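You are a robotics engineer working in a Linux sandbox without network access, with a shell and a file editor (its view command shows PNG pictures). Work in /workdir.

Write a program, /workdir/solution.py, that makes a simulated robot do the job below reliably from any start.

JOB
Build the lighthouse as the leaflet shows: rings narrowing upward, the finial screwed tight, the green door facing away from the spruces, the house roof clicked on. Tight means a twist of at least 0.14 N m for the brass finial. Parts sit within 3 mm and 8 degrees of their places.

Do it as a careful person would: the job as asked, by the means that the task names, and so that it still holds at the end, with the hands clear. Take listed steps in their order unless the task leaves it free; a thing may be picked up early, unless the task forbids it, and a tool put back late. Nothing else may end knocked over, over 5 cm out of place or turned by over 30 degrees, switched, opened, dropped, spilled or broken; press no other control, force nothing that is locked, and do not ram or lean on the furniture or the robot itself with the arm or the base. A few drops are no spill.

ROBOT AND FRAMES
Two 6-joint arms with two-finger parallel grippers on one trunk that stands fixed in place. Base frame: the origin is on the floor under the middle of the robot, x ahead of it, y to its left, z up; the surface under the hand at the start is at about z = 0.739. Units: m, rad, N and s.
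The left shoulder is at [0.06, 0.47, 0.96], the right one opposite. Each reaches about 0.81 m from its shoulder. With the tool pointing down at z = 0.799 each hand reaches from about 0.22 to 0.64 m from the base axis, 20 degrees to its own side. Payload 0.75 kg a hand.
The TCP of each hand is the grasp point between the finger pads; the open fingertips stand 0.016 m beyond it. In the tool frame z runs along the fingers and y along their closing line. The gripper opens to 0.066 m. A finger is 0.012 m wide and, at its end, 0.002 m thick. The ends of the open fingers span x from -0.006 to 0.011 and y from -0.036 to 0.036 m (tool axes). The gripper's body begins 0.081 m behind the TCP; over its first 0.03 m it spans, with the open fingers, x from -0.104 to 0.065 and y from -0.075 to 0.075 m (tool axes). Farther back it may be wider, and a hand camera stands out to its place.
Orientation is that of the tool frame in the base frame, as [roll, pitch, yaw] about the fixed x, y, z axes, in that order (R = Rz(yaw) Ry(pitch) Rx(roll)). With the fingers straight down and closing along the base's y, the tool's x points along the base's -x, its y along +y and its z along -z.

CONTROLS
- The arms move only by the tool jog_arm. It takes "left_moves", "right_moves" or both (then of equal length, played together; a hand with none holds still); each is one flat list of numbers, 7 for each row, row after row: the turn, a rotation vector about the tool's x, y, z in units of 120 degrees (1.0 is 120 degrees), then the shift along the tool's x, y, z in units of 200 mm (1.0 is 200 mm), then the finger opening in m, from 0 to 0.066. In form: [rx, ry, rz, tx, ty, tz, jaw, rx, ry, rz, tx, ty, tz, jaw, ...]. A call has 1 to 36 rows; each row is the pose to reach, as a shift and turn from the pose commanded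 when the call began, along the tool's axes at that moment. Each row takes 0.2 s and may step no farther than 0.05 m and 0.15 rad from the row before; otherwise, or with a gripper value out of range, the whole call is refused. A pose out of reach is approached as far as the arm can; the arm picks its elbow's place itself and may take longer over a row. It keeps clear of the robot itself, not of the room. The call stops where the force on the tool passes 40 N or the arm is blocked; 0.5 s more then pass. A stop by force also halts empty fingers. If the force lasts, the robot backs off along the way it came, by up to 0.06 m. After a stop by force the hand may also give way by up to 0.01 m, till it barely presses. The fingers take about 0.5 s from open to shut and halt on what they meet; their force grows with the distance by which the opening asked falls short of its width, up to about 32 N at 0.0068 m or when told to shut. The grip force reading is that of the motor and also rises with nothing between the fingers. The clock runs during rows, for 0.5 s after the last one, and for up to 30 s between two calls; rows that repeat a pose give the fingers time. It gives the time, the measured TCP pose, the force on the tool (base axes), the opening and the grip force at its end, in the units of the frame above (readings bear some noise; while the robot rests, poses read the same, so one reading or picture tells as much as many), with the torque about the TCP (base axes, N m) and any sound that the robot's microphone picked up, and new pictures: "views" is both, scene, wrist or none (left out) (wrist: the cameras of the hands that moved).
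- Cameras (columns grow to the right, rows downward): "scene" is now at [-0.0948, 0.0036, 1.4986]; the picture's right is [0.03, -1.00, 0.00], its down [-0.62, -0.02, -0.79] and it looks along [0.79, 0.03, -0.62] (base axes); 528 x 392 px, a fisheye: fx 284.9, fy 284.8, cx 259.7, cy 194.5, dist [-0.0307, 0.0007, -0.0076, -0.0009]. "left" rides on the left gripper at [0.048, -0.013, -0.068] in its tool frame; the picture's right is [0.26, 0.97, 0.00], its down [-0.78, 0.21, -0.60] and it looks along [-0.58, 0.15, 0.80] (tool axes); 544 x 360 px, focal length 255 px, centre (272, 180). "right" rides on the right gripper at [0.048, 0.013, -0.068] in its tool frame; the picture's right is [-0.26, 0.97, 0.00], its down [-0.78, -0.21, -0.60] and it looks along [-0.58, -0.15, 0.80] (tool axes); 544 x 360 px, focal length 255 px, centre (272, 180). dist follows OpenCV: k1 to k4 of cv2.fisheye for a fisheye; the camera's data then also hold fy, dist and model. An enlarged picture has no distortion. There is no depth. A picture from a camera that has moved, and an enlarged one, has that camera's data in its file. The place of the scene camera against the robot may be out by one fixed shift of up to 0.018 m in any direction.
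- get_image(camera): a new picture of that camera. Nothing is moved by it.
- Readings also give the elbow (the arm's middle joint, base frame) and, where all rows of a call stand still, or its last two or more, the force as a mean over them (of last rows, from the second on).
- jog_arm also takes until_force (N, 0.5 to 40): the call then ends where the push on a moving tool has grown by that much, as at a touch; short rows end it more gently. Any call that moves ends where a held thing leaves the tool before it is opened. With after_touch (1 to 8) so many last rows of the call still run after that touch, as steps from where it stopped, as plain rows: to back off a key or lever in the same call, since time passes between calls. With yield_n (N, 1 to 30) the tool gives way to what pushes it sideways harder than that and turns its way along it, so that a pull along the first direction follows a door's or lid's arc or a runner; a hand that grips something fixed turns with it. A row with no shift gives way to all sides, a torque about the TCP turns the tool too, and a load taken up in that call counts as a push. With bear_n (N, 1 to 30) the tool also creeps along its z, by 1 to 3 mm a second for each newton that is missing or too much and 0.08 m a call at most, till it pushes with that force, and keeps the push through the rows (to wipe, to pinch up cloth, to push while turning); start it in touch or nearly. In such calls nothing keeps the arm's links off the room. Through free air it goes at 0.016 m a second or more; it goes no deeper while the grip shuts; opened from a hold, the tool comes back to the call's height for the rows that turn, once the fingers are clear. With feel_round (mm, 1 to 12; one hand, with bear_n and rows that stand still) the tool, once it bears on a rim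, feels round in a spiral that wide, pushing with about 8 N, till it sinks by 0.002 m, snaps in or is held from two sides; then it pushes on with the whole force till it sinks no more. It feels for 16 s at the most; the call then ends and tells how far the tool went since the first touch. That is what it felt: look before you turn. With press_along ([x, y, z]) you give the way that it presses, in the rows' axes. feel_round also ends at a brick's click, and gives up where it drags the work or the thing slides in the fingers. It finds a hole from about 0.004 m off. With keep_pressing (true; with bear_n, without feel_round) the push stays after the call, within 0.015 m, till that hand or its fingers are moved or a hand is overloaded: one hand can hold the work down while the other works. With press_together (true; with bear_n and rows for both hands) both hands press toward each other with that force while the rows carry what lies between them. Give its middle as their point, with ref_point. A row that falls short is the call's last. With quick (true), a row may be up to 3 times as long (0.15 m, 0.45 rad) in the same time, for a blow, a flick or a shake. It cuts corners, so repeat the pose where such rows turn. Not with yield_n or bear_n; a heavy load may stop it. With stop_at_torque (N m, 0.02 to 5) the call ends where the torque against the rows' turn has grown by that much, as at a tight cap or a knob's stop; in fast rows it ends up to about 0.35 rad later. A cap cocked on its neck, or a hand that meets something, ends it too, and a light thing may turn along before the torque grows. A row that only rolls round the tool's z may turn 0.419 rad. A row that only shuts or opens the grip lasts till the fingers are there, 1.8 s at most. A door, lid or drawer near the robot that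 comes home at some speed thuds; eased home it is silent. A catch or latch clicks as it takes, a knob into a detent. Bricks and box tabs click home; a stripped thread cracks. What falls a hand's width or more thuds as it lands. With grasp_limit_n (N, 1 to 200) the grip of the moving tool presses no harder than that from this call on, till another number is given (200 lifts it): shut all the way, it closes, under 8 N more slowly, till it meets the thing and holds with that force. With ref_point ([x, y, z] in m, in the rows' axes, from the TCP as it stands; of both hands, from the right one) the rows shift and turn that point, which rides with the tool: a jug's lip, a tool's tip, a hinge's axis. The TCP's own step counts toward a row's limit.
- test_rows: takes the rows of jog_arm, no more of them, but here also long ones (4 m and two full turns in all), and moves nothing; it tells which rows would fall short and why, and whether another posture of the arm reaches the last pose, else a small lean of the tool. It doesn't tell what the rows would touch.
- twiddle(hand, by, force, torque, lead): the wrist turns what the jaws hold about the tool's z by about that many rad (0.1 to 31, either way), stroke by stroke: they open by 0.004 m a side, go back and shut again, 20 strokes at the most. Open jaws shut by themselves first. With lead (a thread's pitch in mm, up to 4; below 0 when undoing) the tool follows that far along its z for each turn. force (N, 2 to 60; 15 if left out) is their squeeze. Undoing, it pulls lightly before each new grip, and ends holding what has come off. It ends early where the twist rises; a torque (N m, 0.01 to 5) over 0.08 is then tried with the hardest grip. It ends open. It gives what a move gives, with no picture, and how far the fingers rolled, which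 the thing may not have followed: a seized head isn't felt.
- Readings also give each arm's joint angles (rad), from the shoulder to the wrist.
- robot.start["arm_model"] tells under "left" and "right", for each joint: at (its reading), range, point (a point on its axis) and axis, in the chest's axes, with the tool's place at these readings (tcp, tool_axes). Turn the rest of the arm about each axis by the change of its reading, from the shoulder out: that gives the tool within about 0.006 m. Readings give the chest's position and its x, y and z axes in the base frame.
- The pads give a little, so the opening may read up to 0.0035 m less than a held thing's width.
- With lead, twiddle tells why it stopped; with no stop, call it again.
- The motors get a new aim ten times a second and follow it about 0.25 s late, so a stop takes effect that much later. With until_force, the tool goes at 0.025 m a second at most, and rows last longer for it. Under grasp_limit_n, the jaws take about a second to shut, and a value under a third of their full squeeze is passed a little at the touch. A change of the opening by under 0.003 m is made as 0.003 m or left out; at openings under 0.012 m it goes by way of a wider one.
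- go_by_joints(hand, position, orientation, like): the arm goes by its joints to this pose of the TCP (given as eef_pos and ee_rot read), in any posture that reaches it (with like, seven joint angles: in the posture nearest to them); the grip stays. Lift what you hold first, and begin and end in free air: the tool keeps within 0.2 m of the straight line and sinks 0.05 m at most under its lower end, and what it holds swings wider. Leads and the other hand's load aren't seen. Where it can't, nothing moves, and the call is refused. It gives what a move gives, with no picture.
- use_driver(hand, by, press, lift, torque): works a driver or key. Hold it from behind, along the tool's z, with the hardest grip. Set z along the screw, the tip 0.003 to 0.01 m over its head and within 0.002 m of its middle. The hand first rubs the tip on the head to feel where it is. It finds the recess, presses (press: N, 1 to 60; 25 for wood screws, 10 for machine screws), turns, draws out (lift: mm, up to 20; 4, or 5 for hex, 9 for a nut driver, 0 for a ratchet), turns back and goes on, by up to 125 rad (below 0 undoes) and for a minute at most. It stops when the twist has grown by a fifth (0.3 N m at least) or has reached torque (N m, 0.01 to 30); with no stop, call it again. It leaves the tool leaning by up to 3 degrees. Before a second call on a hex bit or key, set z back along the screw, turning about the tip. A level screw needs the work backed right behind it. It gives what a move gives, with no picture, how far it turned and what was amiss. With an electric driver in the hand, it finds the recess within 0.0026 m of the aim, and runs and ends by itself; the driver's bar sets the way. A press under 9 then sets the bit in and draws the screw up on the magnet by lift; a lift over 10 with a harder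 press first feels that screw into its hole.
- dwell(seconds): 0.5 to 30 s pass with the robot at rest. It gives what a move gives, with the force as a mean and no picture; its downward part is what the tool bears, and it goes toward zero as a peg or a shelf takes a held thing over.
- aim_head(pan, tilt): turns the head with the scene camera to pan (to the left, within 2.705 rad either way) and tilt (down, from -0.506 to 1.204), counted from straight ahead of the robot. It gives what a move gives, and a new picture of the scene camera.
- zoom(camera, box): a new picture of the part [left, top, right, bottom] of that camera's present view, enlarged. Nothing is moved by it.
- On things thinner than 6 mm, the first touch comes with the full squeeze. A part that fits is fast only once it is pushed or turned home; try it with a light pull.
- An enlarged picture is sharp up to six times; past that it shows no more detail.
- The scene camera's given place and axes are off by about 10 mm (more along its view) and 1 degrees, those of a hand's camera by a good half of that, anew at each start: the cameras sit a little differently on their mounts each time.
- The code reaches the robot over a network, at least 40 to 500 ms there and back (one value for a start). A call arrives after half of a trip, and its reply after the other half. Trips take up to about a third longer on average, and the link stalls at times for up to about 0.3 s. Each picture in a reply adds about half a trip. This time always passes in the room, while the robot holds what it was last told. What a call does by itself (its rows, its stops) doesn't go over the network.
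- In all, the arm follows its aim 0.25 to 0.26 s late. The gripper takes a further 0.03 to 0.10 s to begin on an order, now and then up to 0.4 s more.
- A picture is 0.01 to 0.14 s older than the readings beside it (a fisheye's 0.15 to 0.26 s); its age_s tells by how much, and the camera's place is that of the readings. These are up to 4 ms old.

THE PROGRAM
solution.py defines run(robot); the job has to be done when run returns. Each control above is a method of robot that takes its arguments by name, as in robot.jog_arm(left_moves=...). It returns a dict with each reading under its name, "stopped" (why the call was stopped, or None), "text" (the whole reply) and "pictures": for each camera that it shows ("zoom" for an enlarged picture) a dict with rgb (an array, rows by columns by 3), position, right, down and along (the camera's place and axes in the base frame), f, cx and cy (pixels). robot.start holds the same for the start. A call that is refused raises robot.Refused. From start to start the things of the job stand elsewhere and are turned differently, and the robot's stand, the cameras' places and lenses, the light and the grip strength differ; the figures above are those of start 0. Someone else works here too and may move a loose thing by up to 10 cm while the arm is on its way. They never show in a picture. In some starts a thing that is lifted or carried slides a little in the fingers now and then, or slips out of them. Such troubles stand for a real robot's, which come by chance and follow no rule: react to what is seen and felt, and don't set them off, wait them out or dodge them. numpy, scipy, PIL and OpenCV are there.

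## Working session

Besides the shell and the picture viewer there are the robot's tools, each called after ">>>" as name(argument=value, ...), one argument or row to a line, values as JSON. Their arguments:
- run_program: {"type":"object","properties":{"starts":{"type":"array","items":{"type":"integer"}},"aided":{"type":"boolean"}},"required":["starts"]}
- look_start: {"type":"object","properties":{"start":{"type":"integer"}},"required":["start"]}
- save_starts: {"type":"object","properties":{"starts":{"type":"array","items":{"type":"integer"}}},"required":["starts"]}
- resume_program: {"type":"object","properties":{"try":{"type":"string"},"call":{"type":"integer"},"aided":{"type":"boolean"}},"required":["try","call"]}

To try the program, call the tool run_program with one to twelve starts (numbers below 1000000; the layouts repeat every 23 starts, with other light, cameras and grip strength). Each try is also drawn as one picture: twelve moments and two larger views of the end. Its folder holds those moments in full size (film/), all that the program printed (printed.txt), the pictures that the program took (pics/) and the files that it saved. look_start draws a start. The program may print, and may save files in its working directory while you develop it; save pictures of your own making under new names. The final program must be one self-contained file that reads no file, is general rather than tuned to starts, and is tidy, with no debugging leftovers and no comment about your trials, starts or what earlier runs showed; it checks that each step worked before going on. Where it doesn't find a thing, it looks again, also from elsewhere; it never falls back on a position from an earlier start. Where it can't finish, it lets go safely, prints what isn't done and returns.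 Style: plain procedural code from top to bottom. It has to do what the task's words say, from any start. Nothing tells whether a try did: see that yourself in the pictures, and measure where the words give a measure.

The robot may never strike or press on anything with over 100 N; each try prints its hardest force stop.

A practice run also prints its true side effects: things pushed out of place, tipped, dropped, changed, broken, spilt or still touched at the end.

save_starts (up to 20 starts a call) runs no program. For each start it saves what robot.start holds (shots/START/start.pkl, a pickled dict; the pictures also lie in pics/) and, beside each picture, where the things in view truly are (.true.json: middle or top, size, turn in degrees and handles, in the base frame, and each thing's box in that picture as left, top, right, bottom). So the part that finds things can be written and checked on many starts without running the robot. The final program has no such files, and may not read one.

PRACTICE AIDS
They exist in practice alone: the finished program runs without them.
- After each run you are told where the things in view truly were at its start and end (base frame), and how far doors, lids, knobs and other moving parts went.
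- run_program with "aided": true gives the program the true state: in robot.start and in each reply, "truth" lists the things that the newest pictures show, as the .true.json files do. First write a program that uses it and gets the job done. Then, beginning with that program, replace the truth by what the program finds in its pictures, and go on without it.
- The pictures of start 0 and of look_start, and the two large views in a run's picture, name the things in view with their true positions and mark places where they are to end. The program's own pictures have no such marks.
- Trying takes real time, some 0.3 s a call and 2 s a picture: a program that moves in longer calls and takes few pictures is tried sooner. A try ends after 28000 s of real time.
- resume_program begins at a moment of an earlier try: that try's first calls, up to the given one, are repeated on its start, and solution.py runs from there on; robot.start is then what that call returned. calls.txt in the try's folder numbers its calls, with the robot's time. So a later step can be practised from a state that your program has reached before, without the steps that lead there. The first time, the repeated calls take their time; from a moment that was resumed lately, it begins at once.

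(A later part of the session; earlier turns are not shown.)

```bash
cd /workdir && cat src/25_colour.py src/30_fit.py src/40_arm.py src/42_room.py
```

```text
# ---------------------------------------------------------------- colours

# For each paint, the ranges of log(red/green), log(blue/green) and log(brightness/128).
PAINT = np.float32([ranges for _, ranges in sorted({
    RED: [(0.62, 2.6), (-1.5, 0.15), (-1.1, 0.9)],
    GREEN: [(-2.6, -0.65), (-1.0, -0.38), (-0.8, 0.8)],
    BRASS: [(0.03, 0.42), (-3.0, -0.5), (-1.1, 0.6)],
    AMBER: [(0.03, 0.42), (-3.4, -0.3), (-0.3, 0.9)],
    BRICK: [(0.3, 0.68), (-1.2, -0.23), (-1.0, 0.6)],
    WOOD: [(0.05, 0.35), (-0.9, -0.18), (-1.0, 0.6)],
    BARK: [(0.25, 0.75), (-1.0, -0.2), (-1.4, 0.1)],
    WHITE: [(-0.07, 0.05), (-0.07, 0.04), (-0.25, 0.9)],
    GREY: [(-0.11, 0.0), (-0.01, 0.08), (-0.9, 0.45)],
    BLACK: [(-0.15, 0.06), (-0.06, 0.09), (-3.0, -0.15)],
    STONE: [(0.0, 0.1), (-0.11, -0.02), (0.1, 0.8)],
    SHADE: [(-0.12, 0.2), (-0.2, 0.12), (-1.3, 0.0)],
    MAT: [(-0.45, -0.19), (-0.24, -0.05), (-0.4, 0.5)],
    DARK: [(-1.2, 0.6), (-0.6, 0.7), (-3.0, -0.55)],
    WIRE: [(-1.2, 0.6), (-0.6, 0.7), (-3.0, -0.3)],
}.items())])
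STONE_COLOUR = np.array([205, 195, 182])


def tone(rgb):
    r, g, b = np.moveaxis(np.log(rgb + np.float32(8)), -1, 0)
    return r - g, b - g, np.maximum(np.maximum(r, g), b) - np.float32(np.log(136))


def likeness(tones, paint):
    """From 0 to 1, how well tones go with a paint; where they are very bright, a sheen may make it paler."""
    pale = np.clip(1.4 - 1.6 * tones[2], 0.5, 1)
    low, high = PAINT[paint, :, 0], PAINT[paint, :, 1]
    red, blue, light = (t - np.clip(t, np.minimum(low[..., k], low[..., k] * pale), np.maximum(high[..., k], high[..., k] * pale))
                        for k, t in enumerate(tones))
    d = (red ** 2 + blue ** 2) / (0.03 + 0.02 * np.exp(-1.5 * tones[2])) ** 2 + (light / 0.2) ** 2
    return 1 / (1 + d * np.sqrt(d))


def prepare(picture, gain=1):
    """A picture made ready for fitting, with the camera's pose as the robot gives it."""
    u, _, v = np.linalg.svd(np.column_stack([picture['right'], picture['down'], picture['along']]))
    return dict(rgb=cv2.GaussianBlur(picture['rgb'] * np.float32(gain) * np.ones(3, np.float32), (0, 0), 0.6), f=picture['f'],
                centre=np.array([picture['cx'], picture['cy']]) - 0.5, given=pose(u @ v, picture['position']))


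# ---------------------------------------------------------------- fitting shapes to pictures


def pixels(pic, points):
    """Columns and rows of points given in the camera's frame."""
    return points[..., :2] / np.maximum(points[..., 2:], 1e-4) * pic['f'] + pic['centre']


def inside(pic, uv, margin=2):
    h, w = pic['rgb'].shape[:2]
    return (uv[..., 0] > margin) & (uv[..., 1] > margin) & (uv[..., 0] < w - 1 - margin) & (uv[..., 1] < h - 1 - margin)


def sample(image, uv):
    uv = np.ascontiguousarray(uv, np.float32)
    return cv2.remap(image, uv, None, cv2.INTER_LINEAR, borderMode=cv2.BORDER_REPLICATE)


def cross(a, b):
    return a[..., [1, 2, 0]] * b[..., [2, 0, 1]] - a[..., [2, 0, 1]] * b[..., [1, 2, 0]]


def hidden(points, mesh, T):
    """Which points (camera frame) have some thickness of the mesh at T in front of them."""
    V = apply(T, mesh['V'])
    flat, spots = V[:, :2] / np.maximum(V[:, 2:], 1e-4), points[:, :2] / points[:, 2:]
    near = ((spots >= flat.min(0)) & (spots <= flat.max(0))).all(1) & (points[:, 2] > V[:, 2].min())
    if not near.any():
        return near
    corners = flat[mesh['F']]
    A = V[mesh['F'][((corners.max(1) >= spots[near].min(0)) & (corners.min(1) <= spots[near].max(0))).all(1)]]
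    planes = cross(A, np.roll(A, -1, axis=1))
    volume = (planes[:, 0] * A[:, 2]).sum(1)
    p = points[near] + 1e-7 * np.array([0.7, 1.3, 0])
    s = [(planes[:, k] * np.sign(volume)[:, None]) @ p.T for k in range(3)]
    face, point = np.nonzero((s[0] > 0) & (s[1] > 0) & (s[2] > 0))
    share = np.abs(volume[face]) / (s[0][face, point] + s[1][face, point] + s[2][face, point])
    depth = np.bincount(point, -np.sign(volume[face]) * np.maximum(1 - share, 0), len(p)) * norm(p, axis=1)
    near[near] = depth > 0.4 * MM
    return near


def outline(pic, mesh, T, others=(), count=250):
    """Points along the visible contours and creases of a mesh, with their normals in the picture."""
    V = apply(T, mesh['V'])
    facing = -(unit(mesh['N'] @ T[:3, :3].T) * unit(V[mesh['F'][:, 0]])).sum(1)[mesh['sides']]
    contour = facing.prod(1) < 0
    ids = np.flatnonzero((contour | (mesh['sharp'] & (facing.min(1) > 0.1))) & (V[mesh['edges'], 2].min(1) > 0.01))
    ends = pixels(pic, V[mesh['edges'][ids]])
    run = np.concatenate([[0], np.cumsum(norm(ends[:, 1] - ends[:, 0], axis=1))])
    at = np.arange(0.7, run[-1], max(2.0, run[-1] / 5000))
    k = np.searchsorted(run, at) - 1
    t = (at - run[k]) / (run[k + 1] - run[k])
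    shown = np.flatnonzero(inside(pic, ends[k, 0] + t[:, None] * (ends[k, 1] - ends[k, 0])))
    stride = len(shown) // (2 * count) + 1
    k, t = k[shown[::stride]], t[shown[::stride]]
    a, b = mesh['edges'][ids[k]].T
    t = t * V[a, 2] / (t * V[a, 2] + (1 - t) * V[b, 2])
    points = mesh['V'][a] + t[:, None] * (mesh['V'][b] - mesh['V'][a])
    wire = mesh['paint'][mesh['sides'][ids[k], 0]] == WIRE  # a wire has two contours, and does not show before its own part
    seen = ~hidden(apply(T, points) * (1 + wire[:, None]), mesh, T) & ~(wire & (np.arange(len(k)) % 2 > 0))
    whole = max(seen.sum(), 1) * len(at) / max(len(shown), 1)
    for other, U in others:
        seen[seen] = ~hidden(apply(T, points[seen]), other, U)
    k, t, points = k[seen], t[seen], points[seen]
    e = ids[k]
    front = facing[e].argmax(1)
    face, back = mesh['sides'][e, front], mesh['sides'][e, 1 - front]
    uv = pixels(pic, apply(T, points))
    normal = unit(ends[k, 1] - ends[k, 0]) @ [[0, 1], [-1, 0]]
    inward = pixels(pic, apply(T, points * 0.99 + 0.01 * mesh['V'][mesh['F'][face]].mean(1))) - uv
    normal *= np.where((normal * inward).sum(1) > 0, -1, 1)[:, None]
    return dict(points=points, uv=uv, normal=normal, edge=e, t=t, inner=mesh['paint'][face],
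                outer=np.where(contour[e], -1, mesh['paint'][back]), spacing=stride * max(2.0, run[-1] / 5000),
                pixel=np.abs(V[:, 2].mean()) / pic['f'], share=len(k) / max(whole, 1))


def edge_worth(line, before, after):
    """How well the colours on the two sides of edges go with an outline's paints."""
    inner, outer = line['inner'][:, None], line['outer'][:, None]
    beyond = likeness(tone(after), np.where(outer < 0, inner, outer))
    worth = (0.04 + 0.96 * likeness(tone(before), inner)) * np.where(outer < 0, 1 - 0.6 * beyond, 0.1 + 0.9 * beyond)
    return np.where(inner == WIRE, 1, worth)


def edge_strength(line, before, at, after):
    """The step in colour across edges, which counts more in the dark; for wires, how much darker they are than both sides."""
    dip, step, light = (v @ np.ones(3, np.float32) for v in (np.minimum(before, after) - at, (after - before) ** 2, before + after))
    return np.where(line['inner'][:, None] == WIRE, np.maximum(dip, 0), np.sqrt(step)) / np.minimum(0.25 + light / 800, 1)


def find_edges(pic, line, reach):
    """For each outline point, the offsets and worths of the three likeliest edges along its normal."""
    steps = np.arange(-int(reach) - 2, int(reach) + 3)
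    normal = line['normal'][:, None]
    rays, along = line['uv'][:, None] + steps[:, None] * normal, normal @ [[0, 1], [-1, 0]]
    span = np.where(line['inner'] == WIRE, max(2.0, 1.4 * MM / line['pixel']), 1)[:, None, None]
    colours = [sum(sample(pic['rgb'], rays + k * span * normal + j * along) for j in (-1, 0, 1)) / 3 for k in range(-2, 3)]
    strength = edge_strength(line, *colours[1:4])
    left, mid, right = strength[:, :-2], strength[:, 1:-1], strength[:, 2:]
    worth = (mid >= left) * (mid > right) * mid ** 2 / (mid ** 2 + 20 ** 2) * edge_worth(line, colours[0], colours[4])[:, 1:-1]
    offset = steps[1:-1] + np.clip((right - left) / np.maximum(4 * mid - 2 * left - 2 * right, 1e-6), -0.5, 0.5)
    best = np.argsort(-worth, axis=1)[:, :3]
    return np.take_along_axis(offset, best, 1), np.take_along_axis(worth, best, 1)


def match(sight, T, slack):
    """Distances (px) from the outline at T to the edges found, their weights, and their slopes against T."""
    pic, line = sight['pic'], sight['line']
    P = apply(T, line['points'])
    gaps = sight['offset'] - ((pixels(pic, P) - line['uv']) * line['normal']).sum(1)[:, None]
    noise = np.hypot(0.5, 0.12 * MM * pic['f'] / P[:, 2])
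    chance = sight['worth'] * np.exp(-0.5 * gaps ** 2 / (slack ** 2 + 2 * noise[:, None] ** 2))
    best = chance.argmax(1)
    gap, chance = gaps[np.arange(len(P)), best], chance.max(1)
    sight['hit'] = chance / (chance + 0.15) * 1.15
    sight['support'] = sight['hit'].mean()
    weight = sight['hit'] / noise ** 2 * min(1, 40 / len(P)) / (1 + 0.2 * slack ** 2)
    pull = np.column_stack([line['normal'], -(line['normal'] * P[:, :2]).sum(1) / P[:, 2]]) * pic['f'] / P[:, 2:]
    slope = pull[:, :, None] * np.column_stack([line['points'], np.ones(len(P))])[:, None]
    return gap, weight, slope.reshape(-1, 12)


def fit(sights, sigma, reaches=(10, 5, 3), x=None):
    """Corrections x, of prior spread sigma, that lay meshes on the edges in their pictures.

    A sight holds pic, mesh, place (x -> pose in the camera's frame) and what may hide the mesh;
    it is given the support that its outline finds. Returns x and its covariance.
    """
    sigma = np.asarray(sigma, float)
    x = np.zeros(len(sigma)) if x is None else np.array(x, float)
    for reach in reaches:
        live = []
        for s in sights:
            T = s['place'](x)
            s['line'], s['support'] = outline(s['pic'], s['mesh'], T, s.get('others', ()), s.get('count', 250)), 0.0
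            s['hit'] = np.zeros(len(s['line']['uv']))
            if len(s['hit']) >= 8:
                s['offset'], s['worth'] = find_edges(s['pic'], s['line'], reach * s.get('wider', 1))
                s['moves'] = np.zeros((12, len(x)))
                for k in s.get('free', range(len(x))):
                    s['moves'][:, k] = (s['place'](x + 1e-6 * (np.arange(len(x)) == k)) - T)[:3].ravel() / 1e-6
                live.append(s)
        for slack in (0.6 * reach, 0.4 * reach, 0.25 * reach, 0.2 * reach):
            H, g = np.diag(sigma ** -2), -x / sigma ** 2
            for s in live:
                gap, weight, slope = match(s, s['place'](x), slack * s.get('wider', 1))
                J = slope @ s['moves']
                H, g = H + J.T @ (J * weight[:, None]), g + J.T @ (gap * weight)
            x = x + np.linalg.solve(H, g)
    return x, inv(H)


def filling(pic, mesh, T, others):
    """How well, from 0 to 1, the colours on the visible faces of a mesh go with their paints, and the area of these."""
    points, face = surface(mesh['V'], mesh['F'], 3.5 * MM)
    P = apply(T, points)
    area = -((mesh['N'][face] @ T[:3, :3].T) * unit(P)).sum(1) * (3.5 * MM) ** 2
    seen = (area > 0) & inside(pic, pixels(pic, P)) & (mesh['paint'][face] != WIRE)
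    for other, U in [(mesh, T), *others]:
        seen[seen] = ~hidden(P[seen], other, U)
    if not seen.any():
        return 1.0, 0.0
    alike = likeness(tone(sample(pic['rgb'], pixels(pic, P[None, seen]))[0]), mesh['paint'][face[seen]])
    return np.average(alike, weights=area[seen]), area[seen].sum()


def slide(pic, mesh, T, reach, depth=0.0, others=(), cells=14):
    """The best score of an outline against edges of its paint, and T moved there, by up to reach across the view and depth along it."""
    line = outline(pic, mesh, T, others, 40)
    if len(line['uv']) < 8:
        return 0.0, T
    P = apply(T, line['points'])
    k = max(1, round(reach / line['pixel'] / cells))
    across, along = (np.arange(-int(r / cell), int(r / cell) + 1) * cell for r, cell in ((reach, k * line['pixel']), (depth, 2 * k * line['pixel'])))
    grid = np.stack(np.meshgrid(across, across, along), -1).reshape(-1, 3)
    moves = grid @ shortest_turn(Z, P.mean(0)).T
    if k not in pic:
        pic[k] = cv2.resize(pic['rgb'], None, fx=1 / k, fy=1 / k, interpolation=cv2.INTER_AREA)
    uv = (pixels(pic, P[:, None] + moves) + 0.5) / k - 0.5
    colours = [sample(pic[k], uv + side * line['normal'][:, None]) for side in (-1.2, 0, 1.2)]
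    step = edge_strength(line, *colours) ** 2
    score = (step / (step + 30 ** 2) * edge_worth(line, colours[0], colours[2])).mean(0)
    score *= 1 - 0.1 * ((grid / [reach, reach, depth + MM]) ** 2).sum(1)
    return score.max(), shifted(T, moves[score.argmax()])


# ---------------------------------------------------------------- the arms' geometry

HANDS = ('left', 'right')
SIDE = dict(left=1, right=-1)
SHOULDER = {hand: np.array([0.06, 0.47 * SIDE[hand], 0.96]) for hand in HANDS}
UPPER_ARM, CRANK, FOREARM, HAND_LENGTH = 0.30585, 0.19596, 0.3, 0.1997
WRIST_TO_TOOL = np.array([[0., 0, 1], [0, 1, 0], [-1, 0, 0]])
DOWN = np.diag([-1., 1, -1])
LOWEST = np.array([-2.9, -1.7, 0.45, -2.9, 0.22, -2.9])
HIGHEST = np.array([2.9, 1.2, 2.7, 2.9, 2.1, 2.9])
WIDE = 0.066


def about(axis, angle):
    """Rotations about coordinate axis 0, 1 or 2."""
    i, j = (axis + 1) % 3, (axis + 2) % 3
    R = np.zeros(np.shape(angle) + (3, 3))
    R[..., axis, axis] = 1
    R[..., i, i] = R[..., j, j] = np.cos(angle)
    R[..., j, i] = np.sin(angle)
    R[..., i, j] = -R[..., j, i]
    return R


def tool(p, heading, lean=0.0, roll=0.0):
    """Tool pose at p whose fingers lean from straight down toward a heading."""
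    return pose(about(2, heading) @ about(1, -lean) @ DOWN @ about(2, roll), p)


def links(hand, q):
    """Tool pose, elbow and wrist at joint angles q."""
    q = np.moveaxis(q, -1, 0)
    waist = about(2, q[0])
    elbow = SHOULDER[hand] + UPPER_ARM * (waist @ about(1, q[1] + CRANK))[..., 2]
    forearm = waist @ about(1, q[1] + q[2] - np.pi / 2)
    wrist = elbow + FOREARM * forearm[..., 0]
    R = forearm @ about(0, q[3]) @ about(1, q[4]) @ about(0, q[5])
    return pose(R @ WRIST_TO_TOOL, wrist + HAND_LENGTH * R[..., 0]), elbow, wrist


def joints_for(hand, T):
    """Joint angles for tool poses; beyond reach, the arm comes out stretched."""
    x, y, z = np.moveaxis(T[..., :3, 3] - HAND_LENGTH * T[..., :3, 2] - SHOULDER[hand], -1, 0)
    span = np.clip(np.sqrt(x * x + y * y + z * z), 0.1, UPPER_ARM + FOREARM - 1e-6)
    rise = np.arctan2(np.hypot(x, y), z) - np.arccos((UPPER_ARM ** 2 + span ** 2 - FOREARM ** 2) / (2 * UPPER_ARM * span))
    bend = np.arccos((span ** 2 - UPPER_ARM ** 2 - FOREARM ** 2) / (2 * UPPER_ARM * FOREARM))
    waist = np.arctan2(y, x)
    M = about(1, np.pi / 2 - rise - bend) @ about(2, -waist) @ T[..., :3, :3] @ WRIST_TO_TOOL.T
    return np.stack([waist, rise - CRANK, bend + CRANK, np.arctan2(M[..., 1, 0], -M[..., 2, 0]),
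                     np.arccos(np.clip(M[..., 0, 0], -1, 1)), np.arctan2(M[..., 0, 1], M[..., 0, 2])], -1)


def leeway(q):
    """How far (rad) joint angles are from the nearest limit."""
    return np.minimum(q - LOWEST, HIGHEST - q).min(-1)


def jacobian(hand, q, point=(0, 0, 0)):
    """How a point of the tool moves with each joint."""
    T = links(hand, q + 1e-6 * np.eye(7, 6))[0]
    P = T[:, :3, :3] @ point + T[:, :3, 3]
    return (P[:6] - P[6]) / 1e-6


def weight_torque(hand, q):
    """Torque of the arm's own weight at each joint."""
    T, elbow, wrist = links(hand, q[..., None, :] + 1e-6 * np.eye(7, 6))
    energy = 8.5 * elbow[..., 2] + 7.8 * wrist[..., 2] + 3.7 * T[..., 2, 3]
    return (energy[..., 6:] - energy[..., :6]) / 1e-6


# ---------------------------------------------------------------- keeping clear of things

NO_LOAD = np.zeros((0, 4))


def surface(V, F, spacing):
    """Points spread evenly over triangles, and the triangle of each."""
    a, b, c = V[F].transpose(1, 0, 2)
    area = np.cumsum(norm(cross(b - a, c - a), axis=1)) / 2
    k = np.arange(0.5, area[-1] / spacing ** 2)
    face = np.searchsorted(area, k * spacing ** 2)
    u = np.sqrt(1 - (area[face] - k * spacing ** 2) / np.diff(area, prepend=0)[face])[:, None]
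    v = (k * 0.618034 % 1)[:, None]
    return a[face] * (1 - u) + u * (b[face] * (1 - v) + c[face] * v), face


def shell(V, spacing):
    """Points on the convex hull of corners."""
    hull = ConvexHull(V, qhull_options='QJ')
    return np.concatenate([V[hull.vertices], surface(V, hull.simplices, spacing)[0]])


def gripper_balls(hand, gap):
    """Centres and radii of balls that fill the gripper, in the tool's frame."""
    balls = []
    for z in (15, 12.5, 9, 5.5, 1.5, -3.5, -10, -18, -28, -42, -58):
        t = (16 - z) / 58.6
        r = np.clip(10.6 * t, 1.2, 11)
        across = np.linspace(-1.3 - 19.8 * t + r, max(8.9 + 11.8 * t, 42 * t - 21) - r, 4)
        balls += [(x, side * (gap / 2 / MM + 5 * t + r), z, r) for x in across for side in (-1, 1)]
    balls += [(x, y, -86, 17) for x in (-9, 7) for y in range(-63, 64, 18)]
    balls += [(x, y, -116, 22) for x in range(-95, 0, 22) for y in (-8, 8)]
    balls += [(52, -14 * SIDE[hand], -75, 19), (30, -10 * SIDE[hand], -85, 15), (-5, 0, -160, 42)]
    return np.array(balls) * MM


def furniture(w):
    """Points on the ledge, the leaflet and the mats."""
    return np.concatenate([apply(w.ledge, surface(LEDGE['V'], LEDGE['F'], 2 * MM)[0]), shell(leaflet_mesh(*w.leaflet)['V'], 5 * MM),
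                           *(apply(T, surface(PAD['V'], PAD['F'][PAD['N'][:, 2] > -0.5], 2 * MM)[0]) for T in w.mats)])


def obstacles(w, without=None):
    clouds = [apply(part.T, part.shell) for part in w.parts if part is not without and part.T is not None]
    return cKDTree(np.concatenate([w.furniture, *clouds]))


def clearance(w, room, hand, q, gap, load=NO_LOAD, enough=0.03):
    """For each row of joint angles, how far arm, gripper and load keep from the table and the obstacles in room."""
    T, elbow, wrist = links(hand, q)
    balls = np.concatenate([gripper_balls(hand, gap), load])
    along = np.linspace(0, 1, 9)[:, None]
    centres = np.concatenate([balls[:, :3] @ T[:, :3, :3].transpose(0, 2, 1) + T[:, None, :3, 3],
                              wrist[:, None] * (1 - along) + elbow[:, None] * along], 1)
    radii = np.append(balls[:, 3], [0.045] * len(along))
    trunk = np.maximum(centres[..., 0] - 0.17, centres[..., 2] - 0.82)
    free = np.minimum((np.minimum(centres[..., 2] - w.table, trunk) - radii).min(1), enough)
    for low, high in ((0, 0.005), (0.005, 0.012), (0.012, 0.025), (0.025, 0.05)):
        some = (radii >= low) & (radii < high)
        distances = room.query(centres[:, some], distance_upper_bound=radii[some].max() + enough)[0]
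        free = np.minimum(free, (distances - radii[some]).min(1))
    return free


def spaced(hand, knots, step, ease=False):
    """Joint angles along straight stretches between knots, about step (m, or a third of a rad) apart."""
    knots = np.array(knots)
    t = np.linspace(0, len(knots) - 1, 20 * len(knots) - 19)
    fine = np.stack([np.interp(t, range(len(knots)), column) for column in knots.T], 1)
    moves = np.diff(links(hand, fine)[0], axis=0)
    lengths = np.max([norm(moves[:, :3, 3], axis=1), norm(moves[:, :3, :3], axis=(1, 2)) / 4.3,
                      np.abs(np.diff(fine, axis=0)).max(1) / 5], 0)
    run = np.concatenate([[0], np.cumsum(lengths + 1e-9)])
    at = np.linspace(0, 1, int(run[-1] / step) + 2)
    if ease:
        at = np.convolve(np.pad(at, 3, 'edge'), np.ones(4) / 4, 'valid')
    return np.stack([np.interp(at * run[-1], run, column) for column in fine.T], 1)


def withdrawn(hand, q, up, back):
    """Joint angles with the tool raised and drawn toward the shoulder."""
    T = links(hand, q)[0]
    return np.clip(joints_for(hand, shifted(T, up * Z - back * about(2, q[0])[:, 0])), LOWEST, HIGHEST)


def route(w, room, arm, goal):
    """Knots of a way to the joint angles goal that keeps well clear of everything, or else of the roomiest way."""
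    best = (-np.inf,)
    for up, back in sorted(itertools.product((0, 0.04, 0.1, 0.18, 0.28), (0, 0.06, 0.14, 0.24)), key=sum):
        first, last = withdrawn(arm.hand, arm.q, up, back), withdrawn(arm.hand, goal, up, back)
        for via in ([last], [first], [first, last]) if up + back else ([],):
            path = spaced(arm.hand, [arm.q, *via, goal], 0.015)
            free = clearance(w, room, arm.hand, path, max(arm.gap, arm.jaw), arm.load)
            widening = np.arange(len(path)) * 2.5 * MM - 2 * MM
            spare = (free - np.minimum(0.028, np.minimum(free[0] + widening, free[-1] + widening[::-1]))).min()
            if spare > best[0]:
                best = spare, [*via, goal]
            if spare > 0:
                return best[1]
    return best[1]
```

```bash
cd /workdir && cat src/45_motion.py src/50_survey.py
```

```text
# ---------------------------------------------------------------- moving the soft arms

PLAY = np.array([3, 17, 7.5, 3, 3, 3.5]) * 1e-3  # rad by which friction holds each joint back
GIVE = np.array([0, 3.1, 1.5, 6, 8, 0]) * 1e-3  # rad by which each joint sinks under 1 N m of the arm's weight
# Spreads of what the readings do not show: the joints' zeros, their bending under load, the base's height and tilt.
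FLAWS = np.array([8, 10, 10, 30, 30, 50, 1.5, 2, 3, 3, 2, 8, 8]) * 1e-3
PACE = 0.036  # m for each row through free air


class Mishap(Exception):
    """A step has not gone as planned."""


def read_pose(reply, hand):
    roll, pitch, yaw = reply[hand + '_ee_rot']
    return pose(about(2, yaw) @ about(1, pitch) @ about(0, roll), reply[hand + '_eef_pos'])


def new_arm(hand, start):
    angles = joints_for(hand, read_pose(start, hand))
    picture = prepare(start['pictures'][hand])
    return SimpleNamespace(hand=hand, command=links(hand, angles - GIVE * weight_torque(hand, angles))[0], jaw=WIDE,
                           flaws=0 * FLAWS, bias=np.zeros(6), play=0.8 * PLAY, way=np.zeros(6), gain=np.ones(3),
                           load=NO_LOAD, held=None, pace=PACE, mount=inv(read_pose(start, hand)) @ picture['given'])


def true_pose(hand, angles, flaws):
    T = links(hand, angles + flaws[:6] + np.pad(flaws[6:10], 1) * weight_torque(hand, angles))[0]
    return pose(turn([*flaws[11:13], 0]), SHOULDER[hand] + flaws[10] * Z) @ shifted(T, -SHOULDER[hand])


def true_angles(arm, angles):
    """The joint angles at which a flawless arm would have its tool where this one has it at these readings."""
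    return joints_for(arm.hand, true_pose(arm.hand, angles, arm.flaws))


def read_angles(arm, q):
    """The readings at which the tool is where a flawless arm has it at q."""
    base = pose(turn([*arm.flaws[11:13], 0]), SHOULDER[arm.hand] + arm.flaws[10] * Z)
    angles = joints_for(arm.hand, shifted(inv(base) @ links(arm.hand, q)[0], SHOULDER[arm.hand])) - arm.flaws[:6]
    return angles - np.pad(arm.flaws[6:10], 1) * weight_torque(arm.hand, angles)


def note(w, reply):
    """Takes the arms' state from a reply."""
    for hand, arm in w.arms.items():
        arm.angles = joints_for(hand, read_pose(reply, hand))
        arm.q = true_angles(arm, arm.angles)
        arm.tcp, arm.gap = links(hand, arm.q)[0], reply[hand + '_finger_gap']
        arm.force = np.array(reply.get(hand + '_mean force', reply[hand + '_contact_force']))
        arm.torque = np.array(reply[hand + '_torque'])
    w.reply, w.clicked = reply, w.clicked or 'snap' in reply['text']
    return reply


def send(w, arm, commands, **options):
    """Plays commanded joint angles as rows of jog_arm."""
    knots = [joints_for(arm.hand, arm.command), *np.clip(commands, LOWEST - 0.12, HIGHEST + [0.1, 0.015, 0.1, 0.1, 0.08, 0.1])]
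    poses = links(arm.hand, np.concatenate([spaced(arm.hand, pair, 0.047)[1:] for pair in zip(knots, knots[1:])]))[0]
    for k in range(0, len(poses), 36):
        rows = [[*turn_vector(T) / (120 * DEG), *T[:3, 3] / 0.2, arm.jaw] for T in inv(arm.command) @ poses[k:k + 36]]
        reply = note(w, w.robot.jog_arm(**{arm.hand + '_moves': np.ravel(rows).tolist()}, **options))
        arm.command = poses[k:k + 36][-1]
        if reply['stopped'] or 'out of reach' in reply['text']:
            arm.command, arm.aim, arm.bias = read_pose(reply, arm.hand), arm.q, np.zeros(6)
            if 'left the tool' in reply['text']:
                arm.held, arm.load = None, NO_LOAD
            raise Mishap(reply['stopped'] or 'a pose was out of reach')


def lag(arm, angles, way):
    """How far the joints read from their commands; way tells, from -1 to 1, how each is pulled against its friction."""
    return GIVE * weight_torque(arm.hand, angles) - arm.play * way + arm.bias


def drive(w, arm, knots, step, **options):
    """Moves through true joint angles, leading each joint by its lag; returns the readings to be expected."""
    path = read_angles(arm, spaced(arm.hand, knots, step, ease=step > 0.01))
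    ways = [arm.way]
    for change in np.diff(path, axis=0):
        ways.append(np.clip(ways[-1] + change / 0.0015, -1, 1))
    arm.way, arm.aim = ways[-1], knots[-1]
    commands = (path - lag(arm, path, np.array(ways)))[1:]
    send(w, arm, [*commands, commands[-1]], **options)
    return path[-1]


def follow(w, arm, knots, step):
    """Moves through free air and learns from where the joints come to rest."""
    expected = drive(w, arm, [arm.q, *knots], step)
    miss = np.clip(arm.angles - expected, -0.05, 0.05) * (np.abs(arm.way) > 0.9)
    arm.bias = arm.bias + 0.6 * miss
    arm.play = np.clip(arm.play - 0.2 * np.clip(miss, -0.01, 0.01) * arm.way, 0.2 * PLAY, 2 * PLAY)


def line(hand, q, T):
    """Joint angles along the straight way of the tool from q to T."""
    start = links(hand, q)[0]
    x = np.append((T - start)[:3, 3], turn_vector(T @ inv(start)))
    return joints_for(hand, np.array([nudged(start, x * t) for t in np.linspace(0, 1, 9)[1:]]))


def move(w, arm, T, step=0.004):
    follow(w, arm, line(arm.hand, arm.q, T), step)


def onward(w, arm, shifts, step=0.002):
    """Moves on from the last aim by one shift after another, wherever the tool is held back."""
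    knots = [arm.aim]
    for shift in shifts:
        knots += list(line(arm.hand, knots[-1], shifted(links(arm.hand, knots[-1])[0], shift)))
    drive(w, arm, knots, step)


def relax(w, arm):
    """Takes the push off the joints, so that friction holds them where they are."""
    arm.way = np.zeros(6)
    drive(w, arm, [arm.q, arm.q], MM)


def travel(w, arm, goal, room=None):
    follow(w, arm, route(w, room or obstacles(w), arm, goal), arm.pace)


def grip(w, arm, jaw, force=200):
    arm.jaw = jaw
    send(w, arm, [joints_for(arm.hand, arm.command)] * 2, grasp_limit_n=force)


def park(w, arm):
    """Takes an arm out of the way, where it is also told its pose afresh."""
    goal = joints_for(arm.hand, tool([0.25, 0.68 * SIDE[arm.hand], 1.0], 40 * DEG * SIDE[arm.hand]))
    if np.abs(goal - arm.q).max() > 0.2:
        follow(w, arm, [goal] if w.furniture is None else route(w, obstacles(w), arm, goal), arm.pace)
        arm.command, arm.bias = links(arm.hand, goal)[0], np.zeros(6)
        note(w, w.robot.go_by_joints(hand=arm.hand, position=arm.command[:3, 3].tolist(), like=list(w.reply[arm.hand + '_joint angles']),
                                     orientation=Rotation.from_matrix(arm.command[:3, :3]).as_euler('xyz').tolist()))


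# ---------------------------------------------------------------- the view from the head


def mosaic(tiles, f=1600, size=(2500, 900)):
    """One picture, evenly exposed, out of enlarged pictures that share an axis."""
    rgb, cover = np.zeros(size[::-1] + (3,), np.float32), np.zeros(size[::-1], bool)
    cx, cy = size[0] / 2, size[1] / 2
    for tile in tiles:
        k = f / tile['f']
        A = np.array([[k, 0, cx - 0.5 - k * (tile['cx'] - 0.5)], [0, k, cy - 0.5 - k * (tile['cy'] - 0.5)]])
        part = cv2.warpAffine(tile['rgb'], A, size, flags=cv2.INTER_CUBIC, borderMode=cv2.BORDER_REPLICATE)
        new = cv2.warpAffine(np.full(tile['rgb'].shape[:2], 255, np.uint8), A, size) == 255
        both = new & cover
        gain = np.median((rgb[both] + 1) / (part[both] + 1.0)) if both.any() else 1.0
        rgb[new & ~cover] = part[new & ~cover] * gain
        cover |= new
    return {**tiles[0], 'rgb': rgb, 'f': f, 'cx': cx, 'cy': cy}


def project(pic, points):
    return pixels(pic, apply(inv(pic['camera']), points))


def on_level(pic, uv, z):
    """Where the rays through pixels meet the level z."""
    rays = np.insert((uv - pic['centre']) / pic['f'], 2, 1, -1) @ pic['camera'][:3, :3].T
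    return pic['camera'][:3, 3] + rays * (z - pic['camera'][2, 3]) / rays[..., 2:]


def on_ray(T, camera, z):
    """T moved along its line of sight to the level z."""
    ray = (T - camera)[:3, 3]
    return shifted(T, ray * (z - T[2, 3]) / ray[2])


def top_view(pic, z, cell=3 * MM):
    """The picture laid out on the level z, with x down its rows, and the point of each pixel."""
    points = np.stack(np.meshgrid(np.arange(0.2, 0.85, cell), np.arange(-0.65, 0.65, cell), z, indexing='ij'), -1)[:, :, 0]
    return sample(cv2.blur(pic['rgb'], (3, 3)), project(pic, points)), points


def paint_map(pic, mesh, T, canvas=None):
    """The paint that a mesh at T shows at each pixel; 255 where it shows none."""
    canvas = np.full(pic['rgb'].shape[:2], 255, np.uint8) if canvas is None else canvas
    V = apply(T, mesh['V'])
    front = np.flatnonzero(((mesh['N'] @ T[:3, :3].T) * V[mesh['F'][:, 0]]).sum(1) < 0)
    corners = np.int32(np.clip(pixels(pic, V), -1e4, 1e4) * 16)[mesh['F']]
    for face in front:
        cv2.fillConvexPoly(canvas, corners[face], int(mesh['paint'][face]), cv2.LINE_8, 4)
    return canvas


def stone_gain(pic, T):
    """The gains that give the ledge, seen at T, its usual colour."""
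    return STONE_COLOUR / np.median(pic['rgb'][paint_map(pic, LEDGE, T) == STONE], axis=0)


def find_flat(shown, points, mesh, weights):
    """Rough pose of a flat thing in a top view, from the weight that each of its paints has in shown."""
    above = dict(rgb=np.zeros((129, 129, 3)), f=100 / (3 * MM), centre=np.array([64, 64]))
    shown = np.pad(np.float32(shown), 64)
    best = (-np.inf,)
    for yaw in np.arange(0, 360, 3) * DEG:
        T = scaled(pose(about(2, yaw)), USUAL_SIZE)
        paints = paint_map(above, mesh, pose(np.array([Y, X, -Z]), 100 * Z) @ T)
        around = cv2.dilate(np.uint8(paints != 255), np.ones((7, 7)))
        pattern = np.select([paints == paint for paint in weights], list(weights.values()), -1.0 * around)
        _, score, _, (column, row) = cv2.minMaxLoc(cv2.matchTemplate(shown, np.float32(pattern), cv2.TM_CCORR))
        if score > best[0]:
            best = score, shifted(T, points[row, column])
    return best[1]


def find_ledge(pic, table):
    view, points = top_view(pic, table + DECK * MM)
    pale = np.log(view.min(2) + 8)
    pale = np.clip((pale - np.median(pale)) / 0.25 - 1, -1, 1)
    return find_flat(pale, points - Z * DECK * MM, LEDGE, {STONE: 1, SHADE: -4})


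def find_mats(pic, ledge):
    """Rough poses of the green mats to the left and to the right of the ledge."""
    view, points = top_view(pic, ledge[2, 3] + MAT_THICKNESS * MM)
    green = 2 * likeness(tone(view), MAT) - 1
    return [scaled(find_flat(green * (side * (points[..., 1] - ledge[1, 3]) > 0), points - Z * MAT_THICKNESS * MM, PAD, {MAT: 1}),
                   ledge[2, 2] / USUAL_SIZE) for side in (1, -1)]


def find_leaflet(pic, ledge):
    """The ends of the line on which the leaflet stands: the near edge of the large white patch behind the ledge."""
    red, blue, light = tone(pic['rgb'])
    white = (light > 0.1) & (np.abs(red) < 0.09) & (np.abs(blue + 0.03) < 0.09)
    white &= cv2.erode(paint_map(pic, LEDGE, inv(pic['camera']) @ ledge), np.ones((15, 15))) == 255
    _, labels, stats, _ = cv2.connectedComponentsWithStats(cv2.morphologyEx(np.uint8(white), cv2.MORPH_CLOSE, np.ones((3, 61))))
    card = labels == 1 + stats[1:, cv2.CC_STAT_AREA].argmax()
    columns = np.flatnonzero(card.any(0))
    foot = on_level(pic, np.stack([columns, len(card) - card[::-1, columns].argmax(0)], 1), ledge[2, 3])
    slope, offset = siegelslopes(foot[::4, 0], foot[::4, 1])
    y = foot[np.abs(foot[:, 0] - offset - slope * foot[:, 1]) < 0.08, 1]
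    return np.array([[offset + slope * end, end, ledge[2, 3]] for end in (y.min(), y.max())])


def find_tabletop(pic, leaflet):
    """The pixels of a top view that lie over the table and not behind the leaflet."""
    a, b = leaflet
    view, points = top_view(pic, a[2] + 0.025)
    red, blue, light = tone(view)
    alike = np.uint8(np.hypot(red - np.median(red), blue - np.median(blue)) + (light < -1.5) < 0.15)
    top = cv2.fillConvexPoly(0 * alike, cv2.convexHull(cv2.findNonZero(cv2.erode(alike, np.ones((7, 7))))), 1) > 0
    return top & ((np.cross(points - a, b - a)[..., 2] < 0.02 * norm(b - a)) | (points[..., 1] < a[1]) | (points[..., 1] > b[1]))


def zoom(w, u, v, half=43):
    """An enlarged picture of the scene camera round the direction (u, v, 1), which its fisheye bends."""
    lens = w.lens
    off_axis = max(np.hypot(u, v), 1e-9)
    angle = np.arctan(off_axis)
    bent = angle * np.polyval([*lens['dist'][::-1], 1], angle ** 2) / off_axis * lens['f']
    half = half / (1 + u * u) * lens['f'] / 285
    centre = np.clip([lens['cx'] + bent * u, lens['cy'] + bent * v], half, np.array(lens['rgb'].shape[1::-1]) - half)
    return w.robot.zoom(camera='scene', box=[int(edge) for edge in (*centre - half, *centre + half)])['pictures']['zoom']


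def survey(w):
    """A detailed picture of the whole table."""
    far, near = (0, -0.25, 0.25, -0.5, 0.5), (-0.125, 0.125, -0.375, 0.375, -0.625, 0.625)
    return mosaic([zoom(w, u, -0.125) for u in far] + [zoom(w, u, 0.1) for u in near])


def scene_picture(w, point=None, half=25):
    """What the head sees round a point, or of the whole table."""
    picture = survey(w) if point is None else zoom(w, *pixels(dict(f=1, centre=0), apply(inv(w.head), point)), half)
    return dict(prepare(picture, w.gain), camera=w.head)


def fit_flat(pic, mesh, T, growth=1e-5, others=()):
    """The support that a thing on the table finds near T, and its pose there."""
    sight = dict(pic=pic, mesh=mesh, others=others, place=lambda x: inv(pic['camera']) @ scaled(level_nudge(T, x), 1 + x[3]))
    x = fit([sight], [0.01, 0.01, 0.05, growth], (16, 10, 6, 4))[0]
    return SimpleNamespace(score=sight['support'], T=pic['camera'] @ sight['place'](x))


def best_of(fits):
    return max(fits, key=lambda found: found.score)


def fit_mat(pic, T):
    return best_of(fit_flat(pic, PAD, T @ pose(about(2, yaw)), 0.004) for yaw in (0, np.pi / 2))


def watch_ledge(w):
    """Brings the place of the ledge, and of the parts on it, up to date; tells how far it has moved."""
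    def tried(T):
        return fit_flat(pic, LEDGE, T, others=[(part.mesh, inv(w.head) @ T @ inv(w.ledge) @ part.T) for part in riders])

    riders = [part for part in w.parts if part.T is not None and outside(LEDGE_RIM, apply(inv(w.ledge) @ part.T, [part.middle])) < 0]
    pic = scene_picture(w, w.ledge[:3, 3], 55)
    found = tried(w.ledge)
    if found.score < 0.55:
        pic = scene_picture(w)
        guesses = sorted((slide(pic, LEDGE, inv(w.head) @ w.ledge @ pose(about(2, yaw)), 0.15, cells=45)
                          for yaw in np.arange(0, 360, 3) * DEG), key=lambda guess: -guess[0])
        found = best_of([found, *(tried(on_ray(w.head @ T, w.head, w.ledge[2, 3])) for _, T in guesses[:8])])
    change = found.T @ inv(w.ledge)
    moved = norm(apply(found.T - w.ledge, LEDGE['V']), axis=1).max()
    for part in riders:
        part.T, part.seen = change @ part.T, part.seen if moved < 2 * MM else []
    w.ledge = found.T
    w.furniture = furniture(w)
    return moved


def find_furniture(w, picture):
    """Finds ledge, mats and leaflet as well as the scene camera alone can; returns its picture in true colours."""
    pic = prepare(picture)
    w.head = pic['camera'] = pic['given']
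    rough = find_ledge(pic, w.table)
    w.gain = stone_gain(pic, inv(w.head) @ rough)
    pic = dict(prepare(picture, w.gain), camera=w.head)
    w.ledge = fit_flat(pic, LEDGE, rough, 0.04).T
    w.mats = [fit_mat(pic, T).T for T in find_mats(pic, w.ledge)]
    w.leaflet = find_leaflet(pic, w.ledge)
    w.tabletop = find_tabletop(pic, w.leaflet)
    w.furniture = furniture(w)
    return pic
```

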